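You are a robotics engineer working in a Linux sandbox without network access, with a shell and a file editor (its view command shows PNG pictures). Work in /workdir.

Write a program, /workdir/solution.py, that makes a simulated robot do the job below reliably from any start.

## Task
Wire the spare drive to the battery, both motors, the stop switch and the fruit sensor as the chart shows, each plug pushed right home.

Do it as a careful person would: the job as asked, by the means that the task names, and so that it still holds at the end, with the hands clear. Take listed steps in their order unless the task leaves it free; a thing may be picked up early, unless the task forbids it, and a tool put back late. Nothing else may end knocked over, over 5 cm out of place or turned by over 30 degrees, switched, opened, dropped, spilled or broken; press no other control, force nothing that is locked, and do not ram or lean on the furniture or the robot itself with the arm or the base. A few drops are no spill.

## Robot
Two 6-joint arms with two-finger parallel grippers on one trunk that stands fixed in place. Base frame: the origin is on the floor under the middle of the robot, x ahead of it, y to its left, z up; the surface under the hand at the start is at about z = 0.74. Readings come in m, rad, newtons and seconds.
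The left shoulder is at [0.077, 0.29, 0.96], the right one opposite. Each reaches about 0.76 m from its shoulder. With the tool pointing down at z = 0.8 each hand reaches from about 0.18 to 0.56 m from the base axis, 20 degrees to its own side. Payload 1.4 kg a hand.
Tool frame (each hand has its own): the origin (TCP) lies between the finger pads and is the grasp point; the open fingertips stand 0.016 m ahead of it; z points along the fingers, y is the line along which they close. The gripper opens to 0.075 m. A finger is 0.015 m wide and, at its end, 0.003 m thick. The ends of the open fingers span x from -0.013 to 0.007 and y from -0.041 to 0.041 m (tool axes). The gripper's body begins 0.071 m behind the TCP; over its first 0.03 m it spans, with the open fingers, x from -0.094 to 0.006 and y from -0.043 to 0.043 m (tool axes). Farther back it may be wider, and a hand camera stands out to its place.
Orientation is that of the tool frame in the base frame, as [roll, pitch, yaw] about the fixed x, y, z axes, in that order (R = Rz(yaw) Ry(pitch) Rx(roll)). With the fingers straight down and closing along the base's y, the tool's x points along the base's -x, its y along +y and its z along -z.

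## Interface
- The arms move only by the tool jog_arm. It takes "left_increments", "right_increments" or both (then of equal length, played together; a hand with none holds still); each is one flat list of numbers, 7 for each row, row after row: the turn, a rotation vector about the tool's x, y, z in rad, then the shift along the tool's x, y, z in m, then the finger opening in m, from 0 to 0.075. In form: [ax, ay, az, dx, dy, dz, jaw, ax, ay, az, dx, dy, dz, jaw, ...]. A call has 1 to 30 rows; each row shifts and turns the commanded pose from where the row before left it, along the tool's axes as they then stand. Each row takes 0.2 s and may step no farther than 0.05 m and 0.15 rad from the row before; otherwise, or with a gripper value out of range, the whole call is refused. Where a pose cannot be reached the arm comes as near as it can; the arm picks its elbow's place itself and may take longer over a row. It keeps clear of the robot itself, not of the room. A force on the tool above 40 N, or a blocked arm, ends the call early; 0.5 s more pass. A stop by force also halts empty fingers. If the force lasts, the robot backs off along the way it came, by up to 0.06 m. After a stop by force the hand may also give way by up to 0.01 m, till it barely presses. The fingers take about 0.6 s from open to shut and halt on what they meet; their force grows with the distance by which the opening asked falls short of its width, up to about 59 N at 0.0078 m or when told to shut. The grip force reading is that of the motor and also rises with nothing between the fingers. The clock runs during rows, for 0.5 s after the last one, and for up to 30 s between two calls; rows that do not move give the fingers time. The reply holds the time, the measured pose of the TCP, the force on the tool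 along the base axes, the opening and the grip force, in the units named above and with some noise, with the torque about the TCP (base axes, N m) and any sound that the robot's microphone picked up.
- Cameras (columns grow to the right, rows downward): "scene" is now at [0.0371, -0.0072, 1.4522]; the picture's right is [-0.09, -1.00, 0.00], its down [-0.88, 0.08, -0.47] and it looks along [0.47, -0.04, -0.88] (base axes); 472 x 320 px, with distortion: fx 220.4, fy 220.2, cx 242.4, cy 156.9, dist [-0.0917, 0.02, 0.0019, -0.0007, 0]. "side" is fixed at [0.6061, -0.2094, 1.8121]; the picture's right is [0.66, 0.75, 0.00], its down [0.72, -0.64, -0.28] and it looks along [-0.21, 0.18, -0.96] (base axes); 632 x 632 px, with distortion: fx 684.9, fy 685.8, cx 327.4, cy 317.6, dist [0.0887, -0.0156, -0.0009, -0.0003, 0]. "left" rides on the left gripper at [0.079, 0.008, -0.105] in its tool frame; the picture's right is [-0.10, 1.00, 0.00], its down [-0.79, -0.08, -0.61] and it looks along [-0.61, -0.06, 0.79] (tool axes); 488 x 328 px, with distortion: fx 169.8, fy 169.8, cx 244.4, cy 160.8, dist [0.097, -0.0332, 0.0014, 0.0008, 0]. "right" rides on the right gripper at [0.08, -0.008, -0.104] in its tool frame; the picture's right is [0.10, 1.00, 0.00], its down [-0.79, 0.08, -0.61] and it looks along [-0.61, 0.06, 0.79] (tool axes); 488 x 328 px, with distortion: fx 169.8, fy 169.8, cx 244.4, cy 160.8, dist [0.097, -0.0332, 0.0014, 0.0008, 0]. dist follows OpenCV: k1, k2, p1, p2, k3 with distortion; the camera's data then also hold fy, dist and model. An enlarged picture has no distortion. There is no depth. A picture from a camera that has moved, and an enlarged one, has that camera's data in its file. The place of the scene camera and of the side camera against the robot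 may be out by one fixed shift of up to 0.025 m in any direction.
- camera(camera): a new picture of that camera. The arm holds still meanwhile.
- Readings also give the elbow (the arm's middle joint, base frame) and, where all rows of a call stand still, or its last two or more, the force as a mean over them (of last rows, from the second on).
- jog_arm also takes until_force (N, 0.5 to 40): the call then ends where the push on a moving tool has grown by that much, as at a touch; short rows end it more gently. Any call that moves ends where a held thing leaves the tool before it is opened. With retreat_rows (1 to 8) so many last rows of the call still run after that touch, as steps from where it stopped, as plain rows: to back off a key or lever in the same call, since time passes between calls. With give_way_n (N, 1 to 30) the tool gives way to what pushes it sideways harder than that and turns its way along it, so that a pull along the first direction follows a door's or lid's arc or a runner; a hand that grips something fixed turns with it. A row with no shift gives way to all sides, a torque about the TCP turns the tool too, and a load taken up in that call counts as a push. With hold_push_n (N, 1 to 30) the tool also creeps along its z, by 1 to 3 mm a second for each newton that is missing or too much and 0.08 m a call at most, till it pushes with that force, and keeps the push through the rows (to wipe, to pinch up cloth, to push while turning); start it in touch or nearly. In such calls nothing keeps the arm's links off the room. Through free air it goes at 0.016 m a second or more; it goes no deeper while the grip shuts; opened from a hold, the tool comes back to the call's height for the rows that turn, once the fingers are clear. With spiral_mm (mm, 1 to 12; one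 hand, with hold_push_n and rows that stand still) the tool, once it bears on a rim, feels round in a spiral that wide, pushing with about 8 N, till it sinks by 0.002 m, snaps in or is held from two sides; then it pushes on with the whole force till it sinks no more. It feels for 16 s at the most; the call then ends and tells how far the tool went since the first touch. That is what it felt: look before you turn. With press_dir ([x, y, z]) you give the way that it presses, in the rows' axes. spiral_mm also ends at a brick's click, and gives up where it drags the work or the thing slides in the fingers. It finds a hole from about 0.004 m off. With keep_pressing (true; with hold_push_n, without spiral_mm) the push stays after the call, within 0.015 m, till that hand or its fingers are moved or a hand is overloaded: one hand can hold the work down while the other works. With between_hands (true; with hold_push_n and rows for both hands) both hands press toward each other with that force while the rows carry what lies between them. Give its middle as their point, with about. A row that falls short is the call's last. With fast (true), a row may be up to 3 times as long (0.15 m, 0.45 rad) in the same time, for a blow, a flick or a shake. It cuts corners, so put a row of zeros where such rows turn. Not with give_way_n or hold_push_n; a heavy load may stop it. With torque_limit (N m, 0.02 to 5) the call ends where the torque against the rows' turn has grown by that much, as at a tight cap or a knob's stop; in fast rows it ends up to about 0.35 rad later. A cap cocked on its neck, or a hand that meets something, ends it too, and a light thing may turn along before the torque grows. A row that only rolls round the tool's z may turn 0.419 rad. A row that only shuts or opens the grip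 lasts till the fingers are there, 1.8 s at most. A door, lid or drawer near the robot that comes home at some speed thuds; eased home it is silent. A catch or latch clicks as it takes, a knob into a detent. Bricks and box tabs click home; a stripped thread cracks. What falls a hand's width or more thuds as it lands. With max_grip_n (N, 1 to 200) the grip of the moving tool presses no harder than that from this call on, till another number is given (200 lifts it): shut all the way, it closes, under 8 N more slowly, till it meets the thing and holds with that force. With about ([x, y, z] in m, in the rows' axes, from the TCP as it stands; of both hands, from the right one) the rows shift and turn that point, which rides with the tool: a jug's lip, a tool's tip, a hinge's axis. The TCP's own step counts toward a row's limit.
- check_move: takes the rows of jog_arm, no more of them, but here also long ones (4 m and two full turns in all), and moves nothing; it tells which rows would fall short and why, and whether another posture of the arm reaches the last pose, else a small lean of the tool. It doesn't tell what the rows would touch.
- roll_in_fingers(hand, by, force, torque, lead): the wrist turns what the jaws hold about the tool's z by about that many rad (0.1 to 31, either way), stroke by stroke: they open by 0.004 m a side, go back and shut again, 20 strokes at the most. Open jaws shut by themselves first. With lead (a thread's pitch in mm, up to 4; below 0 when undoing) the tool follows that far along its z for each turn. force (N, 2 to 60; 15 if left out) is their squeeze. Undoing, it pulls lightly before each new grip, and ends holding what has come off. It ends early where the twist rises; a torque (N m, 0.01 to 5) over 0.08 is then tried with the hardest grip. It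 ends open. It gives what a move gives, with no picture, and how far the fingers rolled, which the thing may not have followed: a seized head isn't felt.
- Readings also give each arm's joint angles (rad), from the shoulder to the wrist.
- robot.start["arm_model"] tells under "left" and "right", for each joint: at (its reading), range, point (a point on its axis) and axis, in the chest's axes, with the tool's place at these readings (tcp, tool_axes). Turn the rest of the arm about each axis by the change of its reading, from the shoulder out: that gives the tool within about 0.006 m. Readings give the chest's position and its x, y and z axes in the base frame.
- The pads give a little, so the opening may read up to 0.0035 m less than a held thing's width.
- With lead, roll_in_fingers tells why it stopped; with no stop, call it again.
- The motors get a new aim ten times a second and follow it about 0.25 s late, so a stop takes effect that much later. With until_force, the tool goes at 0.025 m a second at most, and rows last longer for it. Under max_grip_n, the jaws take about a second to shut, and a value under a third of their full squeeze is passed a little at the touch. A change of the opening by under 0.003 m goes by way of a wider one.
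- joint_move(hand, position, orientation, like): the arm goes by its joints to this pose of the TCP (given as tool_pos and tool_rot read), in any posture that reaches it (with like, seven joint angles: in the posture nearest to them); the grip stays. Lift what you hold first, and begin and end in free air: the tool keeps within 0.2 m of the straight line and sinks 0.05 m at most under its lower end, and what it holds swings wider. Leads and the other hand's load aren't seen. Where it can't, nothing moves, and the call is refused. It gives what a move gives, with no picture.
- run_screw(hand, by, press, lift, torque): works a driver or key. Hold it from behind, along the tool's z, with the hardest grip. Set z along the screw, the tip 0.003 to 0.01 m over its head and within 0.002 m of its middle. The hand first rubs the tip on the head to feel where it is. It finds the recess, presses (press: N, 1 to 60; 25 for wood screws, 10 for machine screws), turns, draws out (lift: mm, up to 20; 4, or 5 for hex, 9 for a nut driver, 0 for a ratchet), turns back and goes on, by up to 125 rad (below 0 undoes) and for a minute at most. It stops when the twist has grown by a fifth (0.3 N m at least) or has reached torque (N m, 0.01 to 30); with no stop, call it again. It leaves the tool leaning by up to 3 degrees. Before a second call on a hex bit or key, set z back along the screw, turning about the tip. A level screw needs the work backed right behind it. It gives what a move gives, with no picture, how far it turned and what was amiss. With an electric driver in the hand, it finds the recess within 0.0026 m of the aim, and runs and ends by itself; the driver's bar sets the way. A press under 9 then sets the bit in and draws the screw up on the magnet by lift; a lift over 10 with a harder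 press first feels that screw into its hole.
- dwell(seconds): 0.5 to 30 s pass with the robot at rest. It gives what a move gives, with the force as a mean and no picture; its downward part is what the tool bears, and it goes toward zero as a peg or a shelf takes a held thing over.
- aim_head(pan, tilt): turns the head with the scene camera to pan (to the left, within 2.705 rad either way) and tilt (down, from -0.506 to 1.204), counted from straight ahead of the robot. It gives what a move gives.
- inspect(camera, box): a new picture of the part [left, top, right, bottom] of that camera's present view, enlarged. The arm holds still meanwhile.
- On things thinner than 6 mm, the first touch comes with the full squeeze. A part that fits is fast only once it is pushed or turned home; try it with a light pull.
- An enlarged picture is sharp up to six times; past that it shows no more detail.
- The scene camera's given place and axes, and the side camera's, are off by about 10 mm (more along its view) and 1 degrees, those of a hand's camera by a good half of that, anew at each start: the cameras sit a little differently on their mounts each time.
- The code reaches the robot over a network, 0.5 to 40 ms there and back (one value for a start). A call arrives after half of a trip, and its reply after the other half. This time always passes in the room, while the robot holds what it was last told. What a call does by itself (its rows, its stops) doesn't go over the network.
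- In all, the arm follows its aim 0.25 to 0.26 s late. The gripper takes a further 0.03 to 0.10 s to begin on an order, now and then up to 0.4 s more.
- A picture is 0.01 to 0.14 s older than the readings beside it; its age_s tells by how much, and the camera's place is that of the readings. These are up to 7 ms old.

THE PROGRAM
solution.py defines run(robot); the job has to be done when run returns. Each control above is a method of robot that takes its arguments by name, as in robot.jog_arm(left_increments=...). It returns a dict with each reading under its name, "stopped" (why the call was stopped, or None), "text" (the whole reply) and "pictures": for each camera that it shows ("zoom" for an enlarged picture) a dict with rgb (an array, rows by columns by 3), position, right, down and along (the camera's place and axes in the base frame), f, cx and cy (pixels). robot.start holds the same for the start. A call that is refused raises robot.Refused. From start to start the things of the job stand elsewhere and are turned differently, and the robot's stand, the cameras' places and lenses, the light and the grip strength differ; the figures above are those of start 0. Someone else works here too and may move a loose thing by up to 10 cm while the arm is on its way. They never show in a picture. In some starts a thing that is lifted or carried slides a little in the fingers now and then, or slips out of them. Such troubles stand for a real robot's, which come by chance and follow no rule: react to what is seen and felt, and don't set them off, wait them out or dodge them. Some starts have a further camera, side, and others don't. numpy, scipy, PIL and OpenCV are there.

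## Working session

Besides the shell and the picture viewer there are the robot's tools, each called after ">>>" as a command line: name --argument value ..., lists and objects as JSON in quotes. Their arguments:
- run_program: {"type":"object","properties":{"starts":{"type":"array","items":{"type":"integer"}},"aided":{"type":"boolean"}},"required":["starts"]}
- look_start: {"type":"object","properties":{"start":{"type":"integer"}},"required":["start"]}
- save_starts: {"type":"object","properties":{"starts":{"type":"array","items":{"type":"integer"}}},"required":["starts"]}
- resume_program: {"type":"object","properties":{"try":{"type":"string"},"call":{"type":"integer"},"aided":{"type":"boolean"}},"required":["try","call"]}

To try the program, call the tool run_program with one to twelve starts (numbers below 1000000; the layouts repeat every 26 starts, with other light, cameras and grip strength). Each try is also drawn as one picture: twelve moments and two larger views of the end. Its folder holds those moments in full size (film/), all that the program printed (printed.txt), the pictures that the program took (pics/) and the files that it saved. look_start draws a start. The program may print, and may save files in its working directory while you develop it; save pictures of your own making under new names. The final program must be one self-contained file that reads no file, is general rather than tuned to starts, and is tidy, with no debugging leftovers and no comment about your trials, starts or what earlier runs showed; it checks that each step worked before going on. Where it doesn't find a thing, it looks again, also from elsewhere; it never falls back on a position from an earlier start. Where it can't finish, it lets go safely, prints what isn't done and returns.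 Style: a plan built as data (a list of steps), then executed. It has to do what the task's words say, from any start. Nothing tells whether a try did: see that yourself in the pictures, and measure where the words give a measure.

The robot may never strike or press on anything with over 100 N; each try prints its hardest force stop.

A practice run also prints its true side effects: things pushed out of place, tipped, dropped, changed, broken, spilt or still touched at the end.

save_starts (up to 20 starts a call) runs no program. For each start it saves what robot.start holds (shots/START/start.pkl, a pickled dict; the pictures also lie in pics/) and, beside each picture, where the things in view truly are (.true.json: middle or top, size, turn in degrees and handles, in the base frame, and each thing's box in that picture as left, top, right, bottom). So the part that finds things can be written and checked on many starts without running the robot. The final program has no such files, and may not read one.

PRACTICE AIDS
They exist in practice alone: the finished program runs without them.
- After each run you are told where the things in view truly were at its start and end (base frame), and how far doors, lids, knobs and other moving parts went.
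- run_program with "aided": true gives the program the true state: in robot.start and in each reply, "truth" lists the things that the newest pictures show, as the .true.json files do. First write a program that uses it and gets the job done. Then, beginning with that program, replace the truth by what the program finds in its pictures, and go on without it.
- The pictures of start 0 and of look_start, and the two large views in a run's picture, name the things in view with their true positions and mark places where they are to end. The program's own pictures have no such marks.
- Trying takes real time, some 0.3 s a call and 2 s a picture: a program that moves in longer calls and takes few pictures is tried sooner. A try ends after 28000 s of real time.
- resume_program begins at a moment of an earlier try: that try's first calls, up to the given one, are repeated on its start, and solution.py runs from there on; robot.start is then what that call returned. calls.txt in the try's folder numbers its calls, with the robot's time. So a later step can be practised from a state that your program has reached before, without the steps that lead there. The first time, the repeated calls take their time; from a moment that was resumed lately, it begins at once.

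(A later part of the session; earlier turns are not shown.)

View /workdir/v/a.png

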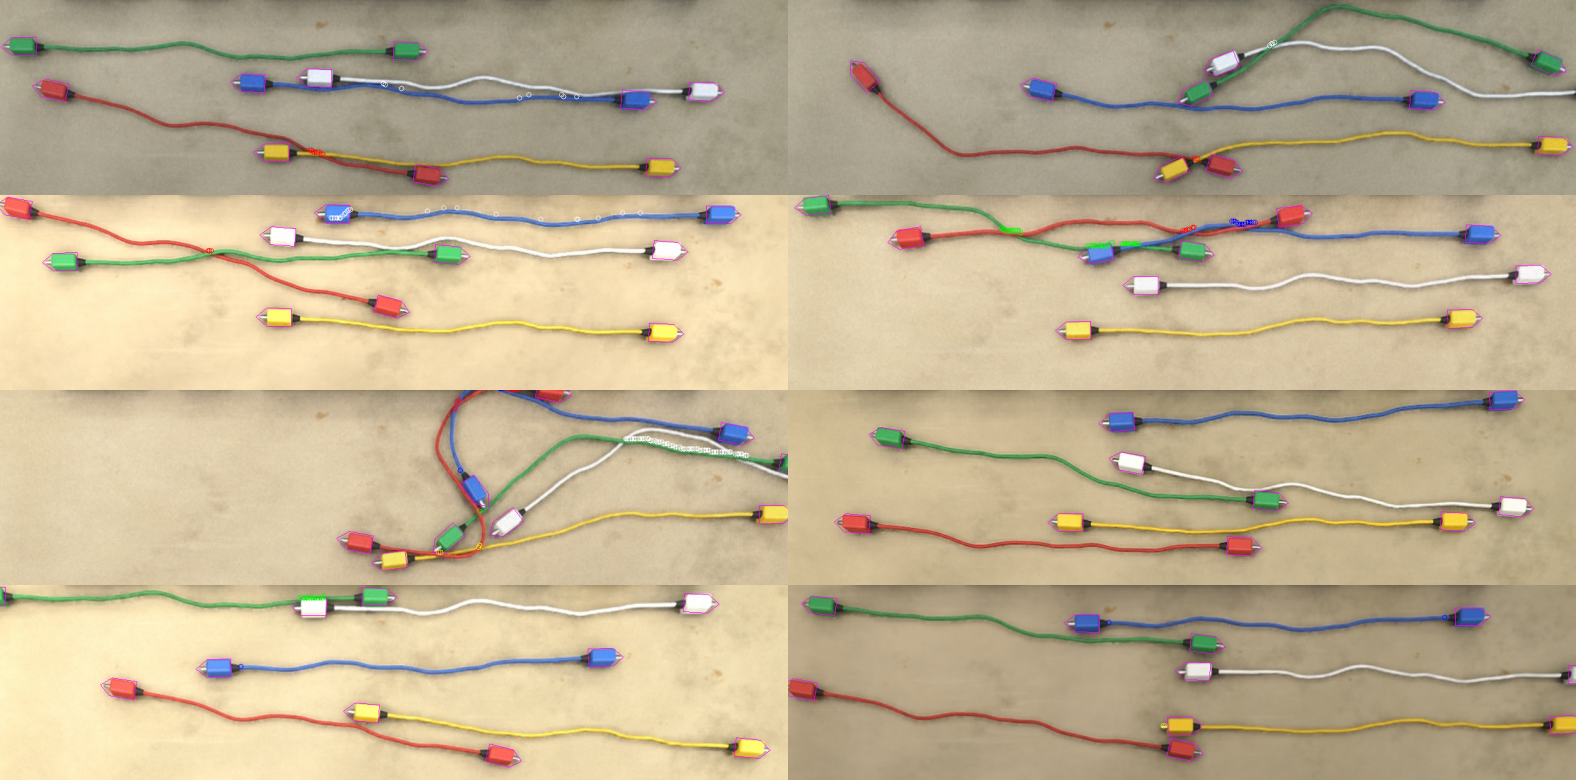

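```bash
cd /workdir && ls && wc -l src/* devrun.py && cat src/a_head.py src/b_view.py
```

```text
ba.pkl
ba.py
ba2.pkl
ba2.py
base0.py
dev.py
devrun.py
emb.py
exp1.py
exp10.py
exp2.py
exp3.py
exp4.py
exp5.py
exp6.py
exp7.py
exp8.py
exp9.py
geo1.py
kin.py
kinlib.py
lay.pkl
ld.py
lg.sh
mk.sh
mont.py
pics
q.py
runs
shots
show.py
solution.py
src
src_v1
start0
sv.py
t1.py
t10.py
t11.py
t12.py
t13.py
t14.py
t15.py
t16.py
t17.py
t18.py
t19.py
t2.pkl
t2.py
t20.py
t21.py
t22.py
t23.py
t24.py
t3.py
t4.py
t5.py
t6.py
t7.py
t8.pkl
t8.py
t9.py
v
  129 src/a_head.py
  106 src/b_view.py
  131 src/c_row.py
  128 src/c_splug.py
  155 src/d_arm.py
  201 src/e_hand.py
  161 src/f_survey.py
  234 src/g_plan.py
  284 src/h_work.py
   74 devrun.py
 1603 total
"""Wires the packer drive to the battery, both motors, the stop switch and the fruit sensor.

Places are given in the bench frame: its origin is on the table under the drive's middle port,
x points into the fronts of the units, y to the left along their row and z up. A pose is a 4 x 4
matrix. A plug's frame has its origin in the middle of its body and x along its pin.
"""
from collections import namedtuple
from contextlib import suppress
from itertools import product

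import cv2
import numpy as np
from scipy.optimize import least_squares
from scipy.sparse import coo_matrix
from scipy.sparse.csgraph import dijkstra
from scipy.spatial.distance import cdist
from scipy.spatial.transform import Rotation
from scipy.special import softmax

# ---------------------------------------------------------------- the job and its parts

# The wiring chart: lead, port of the drive, unit.
CHART = [
    ("red", "POWER port", "battery"),
    ("blue", "X port", "X motor"),
    ("yellow", "Y port", "Y motor"),
    ("white", "STOP port", "stop switch"),
    ("green", "SENSOR port", "fruit sensor"),
]
LEAD_COLOURS = [colour for colour, _, _ in CHART]
COLOUR_AT = {name: colour for colour, *names in CHART for name in names}

# The units, screwed down in one row. `top` is the box of what stands on a unit: x, half width, z.
Unit = namedtuple("Unit", "y width height depth rgb top")
BATTERY = Unit(0.320, 0.110, 0.078, 0.070, (75, 75, 82), (0.000, 0.055, 0.094))
X_MOTOR = Unit(0.198, 0.070, 0.074, 0.069, (150, 143, 130), (0.005, 0.029, 0.122))
DRIVE = Unit(0.000, 0.2595, 0.079, 0.072, (42, 40, 46), (0.030, 0.125, 0.092))
Y_MOTOR = X_MOTOR._replace(y=-0.198)
STOP = Unit(-0.295, 0.062, 0.074, 0.060, (200, 155, 20), (0.008, 0.022, 0.102))
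SENSOR = Unit(-0.385, 0.056, 0.074, 0.050, (35, 75, 140), (0.015, 0.010, 0.114))
UNITS = [BATTERY, X_MOTOR, DRIVE, Y_MOTOR, STOP, SENSOR]
UNIT_ROUNDING = 0.0035
TABLE_RGB = (190, 172, 140)
TABLE_Z = 0.74
TABLE_FRONT, TABLE_HALF_WIDTH = -0.255, 0.588
CABLE_LENGTH = 0.42

Socket = namedtuple("Socket", "unit place")
SOCKETS = {name: Socket(unit, np.array([0.0, unit.y + y, 0.040])) for name, unit, y in [
    ("battery", BATTERY, 0), ("X motor", X_MOTOR, 0), ("POWER port", DRIVE, 0.10),
    ("X port", DRIVE, 0.05), ("Y port", DRIVE, 0), ("STOP port", DRIVE, -0.05),
    ("SENSOR port", DRIVE, -0.10), ("Y motor", Y_MOTOR, 0), ("stop switch", STOP, 0),
    ("fruit sensor", SENSOR, 0)]}
HOLE_RADIUS, RIM_RADIUS = 0.0033, 0.0039


class Setback(Exception):
    """A step went wrong, so that the table has to be looked at anew."""


# ---------------------------------------------------------------- geometry

inv = np.linalg.inv
norm = np.linalg.norm


def pose(rotation=np.eye(3), place=(0, 0, 0)):
    result = np.eye(4)
    result[:3, :3], result[:3, 3] = rotation, place
    return result


def turn(x=0.0, y=0.0, z=0.0):
    return pose(Rotation.from_rotvec([x, y, z]).as_matrix())


def shift(x=0.0, y=0.0, z=0.0):
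    return pose(place=(x, y, z))


def nudge(six):
    """The pose for a rotation vector followed by a shift."""
    return pose(Rotation.from_rotvec(six[:3]).as_matrix(), six[3:6])


def gap(first, second):
    """What leads from one pose to another, in the axes of the first: the inverse of nudge."""
    step = inv(first) @ second
    return np.r_[Rotation.from_matrix(step[:3, :3]).as_rotvec(), step[:3, 3]]


def apply(frame, points):
    return np.asarray(points) @ frame[:3, :3].T + frame[:3, 3]


def corners(middle, half_size):
    return middle + np.array(list(product((-1, 1), repeat=3))) * half_size


def unit_length(vectors):
    return vectors / norm(vectors, axis=-1, keepdims=True)


def spread(radians, metres):
    return np.r_[np.broadcast_to(radians, 3), np.broadcast_to(metres, 3)]


def fit_pose(start, misfit, prior, doubt, outlier):
    """The pose near `start` with the least misfit; `prior` is trusted within `doubt`."""
    def residuals(six):
        trial = start @ nudge(six)
        errors = misfit(trial)
        softened = outlier * np.sign(errors) * np.sqrt(np.log1p((errors / outlier) ** 2))
        return np.r_[softened, gap(prior, trial) / doubt]

    found = least_squares(residuals, np.zeros(6), x_scale=spread(1.0, 0.1), max_nfev=25)
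    return start @ nudge(found.x)



def minimise(costs_of, count):
    """The six numbers, each of about size 1, with the least cost, by ever narrower trials."""
    random = np.random.default_rng(0)
    trials = random.standard_normal((4 * count, 6))
    for _ in range(8):
        best = trials[np.argsort(costs_of(trials))[:35]]
        middle = best[:10].mean(axis=0)
        trials = random.multivariate_normal(middle, 1.3 * np.cov(best.T), count)
    return middle

# ---------------------------------------------------------------- pictures

def sample(image, pixels):
    """The image at an array of pixel places with two or more leading axes."""
    grid = pixels.astype(np.float32).reshape(len(pixels), -1, 2)
    values = cv2.remap(image, grid, None, cv2.INTER_LINEAR, borderMode=cv2.BORDER_REPLICATE)
    return values.reshape(pixels.shape[:-1] + image.shape[2:])


def peak_offset(before, at, after):
    """Where between its neighbours a sampled peak truly lies."""
    return np.clip(0.5 * (before - after) / np.minimum(before - 2 * at + after, -1e-9), -1, 1)


class Sightings(namedtuple("Sightings", "points normals offsets weights")):
    """Points of a thing, each seen `offset` along `normal` in a picture of focal length 1."""

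    def misfit(self, to_camera):
        points = apply(to_camera, self.points)
        along = (points[:, :2] / points[:, 2:] * self.normals).sum(axis=1)
        return (along - self.offsets) * self.weights


class View:
    """An enlarged picture, which is free of distortion. `blind` marks what the gripper hides."""

    def __init__(self, picture):
        self.rgb = picture["rgb"].astype(np.float32)
        self.f = picture["f"]
        self.centre = np.array([picture["cx"], picture["cy"]])
        axes = np.column_stack([picture["right"], picture["down"], picture["along"]])
        self.told_pose = pose(Rotation.from_matrix(axes).as_matrix(), picture["position"])
        self.blind = np.zeros(self.rgb.shape[:2], np.uint8)

    def pixels(self, points):
        """Projects points given in the camera's frame."""
        return points[..., :2] / np.maximum(points[..., 2:], 1e-3) * self.f + self.centre

    def rays(self, pixels):
        flat = (np.asarray(pixels, float) - self.centre) / self.f
        return np.concatenate([flat, np.ones_like(flat[..., :1])], axis=-1)

    def shows(self, pixels, margin=2):
        size = np.array(self.rgb.shape[1::-1]) - 1
        within = ((pixels > margin) & (pixels < size - margin)).all(axis=-1)
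        column, row = np.moveaxis(np.clip(pixels, 0, size).astype(int), -1, 0)
        return within & (self.blind[row, column] == 0)

    def mask_out(self, points, margin):
        """Marks the outline of these camera-frame points as hidden; `margin` is an angle."""
        points = np.column_stack([points[:, :2], np.maximum(points[:, 2], 0.01)])
        outline = cv2.convexHull(np.clip(self.pixels(points), -8000, 8000).astype(np.int32))
        cv2.fillConvexPoly(self.blind, outline, 1)
        cv2.polylines(self.blind, [outline], True, 1, int(2 * margin * self.f) + 1)

    def edges(self, pixels, normals, reach):
        """How far along each normal the strongest edge near each pixel lies, and its strength."""
        steps = np.arange(-reach - 1, reach + 1.01, 0.5)
        across = steps[None, :, None, None] * normals[:, None, None]
        along = np.arange(-2, 3)[None, None, :, None] * (normals[:, ::-1] * [1, -1])[:, None, None]
        profile = sample(self.rgb, pixels[:, None, None] + across + along).mean(axis=2)
        profile /= profile.mean(axis=(1, 2), keepdims=True) + 30
        slope, steps = norm(profile[:, 2:] - profile[:, :-2], axis=-1), steps[1:-1]
        best = np.argmax(slope * np.exp(-0.5 * (steps / reach) ** 2), axis=1)
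        best = np.clip(best, 1, len(steps) - 2)
        around = [slope[np.arange(len(best)), best + k] for k in (-1, 0, 1)]
        return steps[best] + 0.5 * peak_offset(*around), around[1]


    def sight_edges(self, to_camera, points, tangents, reach):
        """Measures a thing's edges near where they are expected; `reach` is an angle."""
        reach = max(2.0, reach * self.f)
        pixels = self.pixels(apply(to_camera, points))
        along = self.pixels(apply(to_camera, points + 1e-4 * tangents)) - pixels
        keep = self.shows(pixels, reach + 4)
        if not keep.any():
            return Sightings(np.zeros((0, 3)), np.zeros((0, 2)), np.zeros(0), np.zeros(0))
        normals = unit_length(along[keep])[:, ::-1] * [1, -1]
        distances, strengths = self.edges(pixels[keep], normals, reach)
        offsets = (self.rays(pixels[keep])[:, :2] * normals).sum(axis=1) + distances / self.f
        return Sightings(points[keep], normals, offsets, (strengths > 0.05) * self.f / 0.8)


class Camera:
    def __init__(self, robot, name):
        self.robot, self.name = robot, name
        picture = robot.start["pictures"][name]
        self.size = np.array(picture["rgb"].shape[1::-1])
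        self.lens = np.array([[picture["f"], 0, picture["cx"]],
                              [0, picture.get("fy", picture["f"]), picture["cy"]], [0, 0, 1]])
        self.distortion = np.array(picture.get("dist", np.zeros(5)), float)

    def look(self, points=None):
        """A picture enlarged on these points of the camera's frame, or of the whole view."""
        low, high = np.zeros(2), self.size
        if points is not None:
            flat = np.clip(points[:, :2] / np.maximum(points[:, 2:], 1e-3), -1.5, 1.5)
            pixels = cv2.projectPoints(np.c_[flat, np.ones(len(flat))], np.zeros(3), np.zeros(3),
                                       self.lens, self.distortion)[0][:, 0]
            size = self.size * np.clip((np.ptp(pixels, axis=0) / self.size).max(), 1 / 6, 1)
            middle = (pixels.min(axis=0) + pixels.max(axis=0)) / 2
            low = np.clip(middle - size / 2, 0, self.size - size)
            high = np.minimum(low + size, self.size)
        reply = self.robot.inspect(camera=self.name, box=[float(v) for v in (*low, *high)])
        return View(reply["pictures"]["zoom"])
```

```bash
cd /workdir && cat src/d_arm.py src/e_hand.py
```

```text
# ---------------------------------------------------------------- moving an arm

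JOINTS = [0, 1, 3, 4, 5, 6]
FRICTION = np.array([5, 19, 14, 15, 12, 10]) * 1e-3  # by how much each motor trails its command
SLACK = np.array([2.6, 0.5, 0, 0, 1.5, 0]) * 1e-3  # by how much each link trails its motor
SAG = np.array([0, 29, 21, 42, 0, 0]) * 1e-3  # by how much it gives for each m of the hand's lever
STIFFNESS = np.array([80, 80, 80, 10, 10, 10])  # N m for each rad that a motor is held back
ROW_TURN, ROW_SHIFT = 0.12, 0.04
JAW_OPEN = 0.075


def hand_pose(place, heading, lean):
    """The tool with its fingers down, then swung forward by `lean` and turned to `heading`."""
    return shift(*place) @ turn(z=heading) @ turn(y=np.pi - lean)


def stages(first, last, radians, metres, least=1):
    """Evenly spaced poses that lead from one pose to another in steps no longer than given."""
    six = gap(first, last)
    count = max(least, int(max(norm(six[:3]) / radians, norm(six[3:]) / metres)) + 1)
    return [first @ nudge(six * (step + 1) / count) for step in range(count)]


class Chain:
    """The kinematics of one arm, in the base frame."""

    def __init__(self, start, side):
        model = start["arm_model"][side]
        chest = pose(np.transpose(start["chest axes"]), start["chest position"])
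        self.rest = np.array(model["at"])[JOINTS]
        self.low, self.high = np.array(model["range"])[JOINTS].T
        self.pivots = apply(chest, model["point"])[JOINTS]
        self.axes = unit_length(np.array(model["axis"])[JOINTS] @ chest[:3, :3].T)
        self.skews = np.array([np.cross(np.eye(3), axis) for axis in self.axes])
        axes = Rotation.from_matrix(np.transpose(model["tool_axes"])).as_matrix()
        self.rest_tool = chest @ pose(axes, model["tcp"])

    def links(self, angles):
        """The tool's pose, and a point on each joint's axis with its direction."""
        change = (angles - self.rest)[:, None, None]
        turns = np.eye(3) + np.sin(change) * self.skews
        turns += (1 - np.cos(change)) * self.skews @ self.skews
        frame, pivots, axes = np.eye(4), [], []
        for rotation, pivot, axis in zip(turns, self.pivots, self.axes):
            pivots.append(frame[:3, :3] @ pivot + frame[:3, 3])
            axes.append(frame[:3, :3] @ axis)
            frame = frame @ pose(rotation, pivot - rotation @ pivot)
        return frame @ self.rest_tool, np.array(pivots), np.array(axes)

    def tool(self, angles):
        return self.links(angles)[0]

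    def sag(self, angles):
        tool, pivots, axes = self.links(angles)
        return -SAG * np.cross(axes, apply(tool, [0, 0, -0.09]) - pivots)[:, 2]

    def solve(self, goal, angles, free=np.ones(6), turn_weight=0.3):
        """The angles that come nearest to `goal` by the `free` joints, and by how far they miss."""
        for _ in range(40):
            tool, pivots, axes = self.links(angles)
            twist = Rotation.from_matrix(goal[:3, :3] @ tool[:3, :3].T).as_rotvec()
            error = np.r_[goal[:3, 3] - tool[:3, 3], turn_weight * twist]
            rates = np.vstack([np.cross(axes, tool[:3, 3] - pivots).T, turn_weight * axes.T]) * free
            step = np.linalg.solve(rates.T @ rates + 1e-4 * np.eye(6), rates.T @ error)
            step = np.clip(angles + step / max(1, 2 * abs(step).max()), self.low, self.high) - angles
            angles = angles + step
            if abs(step).max() < 1e-4:
                break
        return angles, norm(error)


class Arm:
    """Moves one arm by its readings. `lead` is how far each motor's command is ahead of it."""

    def __init__(self, robot, side):
        self.robot, self.side = robot, side
        self.chain = Chain(robot.start, side)
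        self.lead = np.zeros(6)
        self.jaw = JAW_OPEN
        self.take_in(robot.start)

    @property
    def angles(self):
        return self.motors - SLACK * np.clip(1.5 * self.lead / FRICTION, -1, 1)

    def read(self, name):
        return np.array(self.reply[f"{self.side}_{name}"])

    def take_in(self, reply):
        self.reply = reply
        rotation = Rotation.from_euler("xyz", self.read("tool_rot")).as_matrix()
        self.told_tool = pose(rotation, self.read("tool_pos"))
        self.motors = self.chain.solve(self.told_tool, self.read("joint angles")[JOINTS])[0]

    def play(self, commands, rest, pace=1, **options):
        """Leads the command through lists of joint angles, then rests for some rows."""
        commands = [self.motors + self.lead] + commands
        aims = [self.chain.tool(commands[0])]
        for command in commands[1:]:
            aims += stages(aims[-1], self.chain.tool(command), ROW_TURN, ROW_SHIFT, pace)
        rows = [gap(*pair) for pair in zip(aims, aims[1:])] + [np.zeros(6)] * rest
        for first in range(0, len(rows), 30):
            flat = [float(value) for row in rows[first:first + 30] for value in (*row, self.jaw)]
            try:
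                self.take_in(self.robot.jog_arm(**{f"{self.side}_increments": flat}, **options))
            except self.robot.Refused as refusal:
                raise Setback(str(refusal)) from refusal
            if self.reply["stopped"]:
                self.lead = np.zeros(6)
                raise Setback(self.reply["stopped"])
        self.lead = commands[-1] - self.motors

    def follow(self, path, rest=2):
        """Goes through free air by these joint angles, each command ahead by the friction."""
        commands, ahead, start = [], self.motors + self.lead - self.angles, self.motors
        for before, angles in zip([self.angles] + path, path):
            way = np.sign(angles - before) * (abs(angles - before) > 0.001)
            ahead = np.where(way, way * (FRICTION + SLACK), ahead)
            commands.append(np.clip(angles + ahead, self.chain.low, self.chain.high))
        self.play(commands, rest)
        if abs(self.lead).max() > 0.1:
            self.lead = np.zeros(6)
            raise Setback(f"the {self.side} arm is held back")
        slid = way * (self.motors - start) > 0.003
        self.lead += 0.6 * slid * (way * FRICTION - self.lead)
        self.lead = np.clip(self.lead, -1.5 * FRICTION, 1.5 * FRICTION)

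    def grip(self, opening):
        self.jaw = opening
        self.play([], rest=3)

    def twists(self, point, force, moment=np.zeros(3)):
        """How far the commands lead the motors while the arm exerts this force at this point."""
        tool, pivots, axes = self.chain.links(self.motors)
        return (np.cross(axes, apply(tool, point) - pivots) @ force + axes @ moment) / STIFFNESS

    def press(self, angles, point, force, **options):
        """Draws toward these angles and adds a force, given like its point in the tool's frame.

        The joints are soft, so each is wound up by just its share of the load: that pushes
        without bending the wrist.
        """
        ahead = (FRICTION + SLACK) * np.clip((angles - self.angles) / 0.003, -1, 1)
        load = self.twists(point, self.told_tool[:3, :3] @ force)
        self.play([angles + ahead + load], **{"rest": 2, "pace": 3, **options})

    def relax(self):
        """Takes the load off the joints, going by the force that their motors feel."""
        for _ in range(3):
            if norm(self.read("ft_force")) < 3.5:
                break
            self.lead = -self.twists(np.zeros(3), self.read("ft_force"), self.read("moment"))
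            self.play([self.motors], rest=3, pace=2)
        self.lead = np.zeros(6)

# ---------------------------------------------------------------- a hand that sees where it is

FINGERTIP = np.array([0.007, 0.0015, 0.016])  # its corner next to the camera; y is from the pad
FINGER_OUTLINE = np.array([(0.007, 0, 0.016), (-0.005, 0, 0.016), (0.007, 0.003, 0.016),
                           (0.008, 0.008, -0.01), (0.008, 0, -0.07), (-0.07, 0, -0.06),
                           (0.008, 0.032, -0.065), (-0.07, 0.032, -0.065)])
GRIPPER_BODY = corners(np.array([-0.041, 0, -0.09]), [0.049, 0.07, 0.03])

# What is unknown of a hand: its joints' zeros, the camera's mount, the bench's yaw and place.
MODEL_DOUBT = np.r_[[0.04] * 6, spread(0.006, [0.005, 0.005, 0.008]), 0.015, 0.02, 0.02, 0.004]

# Where a hand looks at the row from: x, y out from the robot's middle, z, heading, lean.
LOOKOUTS = [(-0.07, 0.25, 0.125, 0, 40), (-0.07, 0.05, 0.125, 0, 40), (-0.05, -0.1, 0.1, 0, 40),
            (-0.12, 0.0, 0.1, -80, 40), (-0.1, 0.1, 0.12, -20, 15), (-0.15, 0.2, 0.1, -45, 40),
            (-0.08, 0.2, 0.14, 0, 10), (-0.12, 0.3, 0.1, 30, 40), (-0.13, 0.25, 0.11, 0, 40)]
# In the base frame: where the left hand waits, and the way round the shoulder that leads there.
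PARKING, GATE = np.array([0.15, 0.55, 1.0]), np.array([0.32, 0.42, 0.97])
ELBOW_RANGE = (0.8, 2.8)
CLEAR_OF_TRUNK = 0.19  # the least x of a hand's camera in the base frame
TRAVEL_HEIGHT = 0.15
CLEAR_OF_ROW = -0.085  # behind this x a hand may turn any way


def on_fingers(points, width):
    """Points of one finger, with y counted from its pad, on both fingers in the tool's frame."""
    return [(points + [0, width / 2, 0]) * [1, side, 1] for side in (1, -1)]


def find_fingertips(views, mount):
    """The rays to the open fingertips, from pictures of them against various backgrounds."""
    brightest = np.max([view.rgb.mean(axis=2) for view in views], axis=0)
    steps, rays = np.arange(-0.018, 0.018, 0.0001), []
    for tip in apply(inv(mount), on_fingers(FINGERTIP, JAW_OPEN)):
        across = mount[1, :3]
        inward = unit_length(np.cross(tip, across))
        points = tip + steps[:, None, None] * inward + steps[None, :, None] * across
        patch = sample(brightest, views[0].pixels(points))
        level = (np.percentile(patch, 2) + np.percentile(patch[:len(steps) // 2], 50)) / 2
        count, labels = cv2.connectedComponents((patch < level).astype(np.uint8))
        finger = labels == np.argmax(np.bincount(labels[-1], minlength=count + 1)[1:]) + 1
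        top = np.argmax(finger.sum(axis=1) > 10)
        widths = finger[top:top + 60].sum(axis=1)
        if top < 10 or len(widths) < 60 or not 40 < widths[-1] < 130:
            return None
        found = points[top, np.nonzero(finger[top:top + 10])[1]].mean(axis=0)
        rays.append(found[:2] / found[2])
    return np.array(rays)


class Hand(Arm):
    """An arm in the bench frame, with a model that is fitted to what its camera sees of the row.

    `drift` is what the model misses at the place where the hand last took its bearings.
    """

    def __init__(self, robot, side):
        super().__init__(robot, side)
        self.sign = 1 if side == "left" else -1
        self.camera = Camera(robot, side)
        self.colours = None
        self.told_mount = inv(self.told_tool) @ View(robot.start["pictures"][side]).told_pose
        self.rough_bench, self.drift = np.eye(4), np.eye(4)
        self.errors = np.zeros(len(MODEL_DOUBT))
        self.offsets, self.mount, self.bench = self.model(self.errors)
        self.fixes = []
        self.fingertips = None

    def model(self, errors):
        """The joints' offsets, the camera in the tool's frame and the bench in the base frame."""
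        bench = self.rough_bench @ turn(z=errors[12]) @ shift(*errors[13:])
        return errors[:6], self.told_mount @ nudge(errors[6:12]), bench

    @property
    def tool(self):
        angles = self.angles + self.chain.sag(self.angles) + self.offsets
        return inv(self.bench @ self.drift) @ self.chain.tool(angles)

    def solve(self, goal, angles, **options):
        bend = self.chain.sag(angles) + self.offsets
        angles, miss = self.chain.solve(self.bench @ self.drift @ goal, angles + bend, **options)
        return angles - bend, miss

    def refine_model(self):
        def residuals(errors):
            offsets, mount, bench = self.model(errors)
            parts = [errors / MODEL_DOUBT]
            parts += [gap(bench @ camera, self.chain.tool(angles + offsets) @ mount)
                      / spread(0.004, 0.001) for angles, camera in self.fixes]
            if self.fingertips is not None:
                tips = apply(inv(mount), on_fingers(FINGERTIP, JAW_OPEN))
                parts.append((tips[:, :2] / tips[:, 2:] - self.fingertips).ravel() / 0.001)
            return np.concatenate(parts)

        self.errors = least_squares(residuals, self.errors, x_scale=MODEL_DOUBT, loss="soft_l1",
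                                    f_scale=2, max_nfev=15).x
        self.offsets, self.mount, self.bench = self.model(self.errors)

    def look(self, points=None):
        """A picture enlarged on these points of the bench, with the gripper masked."""
        view = self.camera.look(None if points is None else
                                apply(inv(self.tool @ self.mount), points))
        for part in on_fingers(FINGER_OUTLINE, self.read("grip_width")) + [GRIPPER_BODY]:
            view.mask_out(apply(inv(self.mount), part), 0.02)
        return view

    def look_at_row(self):
        return [self.look(), self.look(corners((0, self.tool[1, 3], 0.035), [0, 0.08, 0.04]))]

    def take_bearings(self, views, sockets, doubt, reaches=NEAR_SEARCH):
        """Corrects the hand's pose by these views of the row; gives the sockets that fit it."""
        guess = self.tool @ self.mount
        camera, seen = locate_camera(views, guess, guess, doubt, sockets, reaches)
        self.drift = self.drift @ guess @ inv(camera)
        return seen

    def sight_plug(self, colour, guess, doubt):
        """The pose of the plug that lies within `doubt` of `guess`, or None."""
        camera = self.tool @ self.mount
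        region = apply(inv(camera) @ guess, corners(0, [0.028, 0.012, 0.012] + 2 * doubt[3:]))
        view = self.camera.look(region)
        found = find_plug(view, self.colours, colour, inv(camera) @ guess, doubt)
        return None if found is None else camera @ found

    def add_fix(self):
        """Refines the model by where the row is seen from the present pose."""
        views, guess = self.look_at_row(), self.tool @ self.mount
        doubt = spread(0.04, [0.015, 0.02, 0.01]) / (1 + min(len(self.fixes), 2))
        for search in (False, True)[len(self.fixes) < 2:]:
            camera = match_colours(views[0], guess, doubt) if search else guess
            camera, seen = locate_camera(views, camera, guess, doubt, SOCKETS, WIDE_SEARCH)
            if len(seen) >= 3:
                self.fixes.append((self.angles + self.chain.sag(self.angles), camera))
                self.refine_model()
                return

    def calibrate(self, bench):
        """Looks at the row from several poses and fits the model to what it sees."""
        self.rough_bench = self.bench = bench
        tips = apply(inv(self.told_mount), corners(FINGERTIP * [1, 0, 1], [0.02, 0.06, 0.005]))
        tip_views = []
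        self.move(self.waypoint(GATE))
        for count, (x, y, z, heading, lean) in enumerate(LOOKOUTS * 2, start=1):
            place = (x, self.sign * y - bench[1, 3], z)
            lookout = hand_pose(place, *np.radians([self.sign * heading, lean]))
            if self.reaches(lookout):
                self.move(lookout, rest=3)
                self.add_fix()
                tip_views.append(self.camera.look(tips))
            if count >= len(LOOKOUTS) and len(self.fixes) >= 5:
                self.fingertips = find_fingertips(tip_views, self.told_mount)
                if self.fingertips is not None:
                    self.refine_model()
                    self.colours = Colours(self.look(), self.tool @ self.mount)
                    return
        raise Setback(f"the {self.side} hand's camera cannot make out the units")

    def stretch(self, place):
        """How far from the shoulder a place is, seen from above."""
        return norm(apply(self.bench, place)[:2] - self.chain.pivots[0, :2])

    def reaches(self, goal):
        """Whether the tool can take this pose, off the trunk and with travel in every joint."""
        if (self.bench @ goal @ self.mount)[0, 3] < CLEAR_OF_TRUNK:
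            return False
        angles, miss = self.solve(goal, self.chain.rest)
        spare = np.minimum(angles - self.chain.low, self.chain.high - angles)
        return miss < 0.0005 and spare.min() > 0.06 and ELBOW_RANGE[0] < angles[2] < ELBOW_RANGE[1]

    def move(self, *goals, rest=2):
        """Takes the tool along straight lines through these poses."""
        path = [self.angles]
        for first, last in zip((self.tool, *goals), goals):
            for stage in stages(first, last, 0.09, 0.03):
                path.append(self.solve(stage, path[-1])[0])
        self.follow(path[1:-1] + [self.solve(goals[-1], path[-1])[0]], rest)

    def settle(self, goal, within):
        """Homes in on a pose. The last steps use only the wrist, as the rest moves in jerks."""
        self.move(goal)
        for free in [np.ones(6)] * 2 + [np.array([0, 0, 0, 1, 1, 0])] * 2:
            error = gap(self.tool, goal)
            if norm(error[3:]) < within and norm(error[:3]) < 0.03:
                break
            weight = 0.3 if free.all() else 0.02
            self.follow([self.solve(goal, self.angles, free=free, turn_weight=weight)[0]])

    def waypoint(self, place):
        """The tool's pose at a place of the base frame that is given for the left hand."""
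        return inv(self.bench) @ hand_pose(place * [1, self.sign, 1], self.sign * 0.35, 0)

    def come_to(self, goal):
        """Goes from the parking place over the table and down to this pose."""
        self.move(self.waypoint(GATE), shift(z=max(0, TRAVEL_HEIGHT - goal[2, 3])) @ goal, goal)

    def park(self):
        """Rises clear of the table and goes to the side, out of the head camera's view."""
        self.drift = np.eye(4)
        x, y, z = self.tool[:3, 3]
        above = pose(self.tool[:3, :3], (min(x, CLEAR_OF_ROW), y, max(z, TRAVEL_HEIGHT)))
        self.move(above, self.waypoint(GATE), self.waypoint(PARKING))
```

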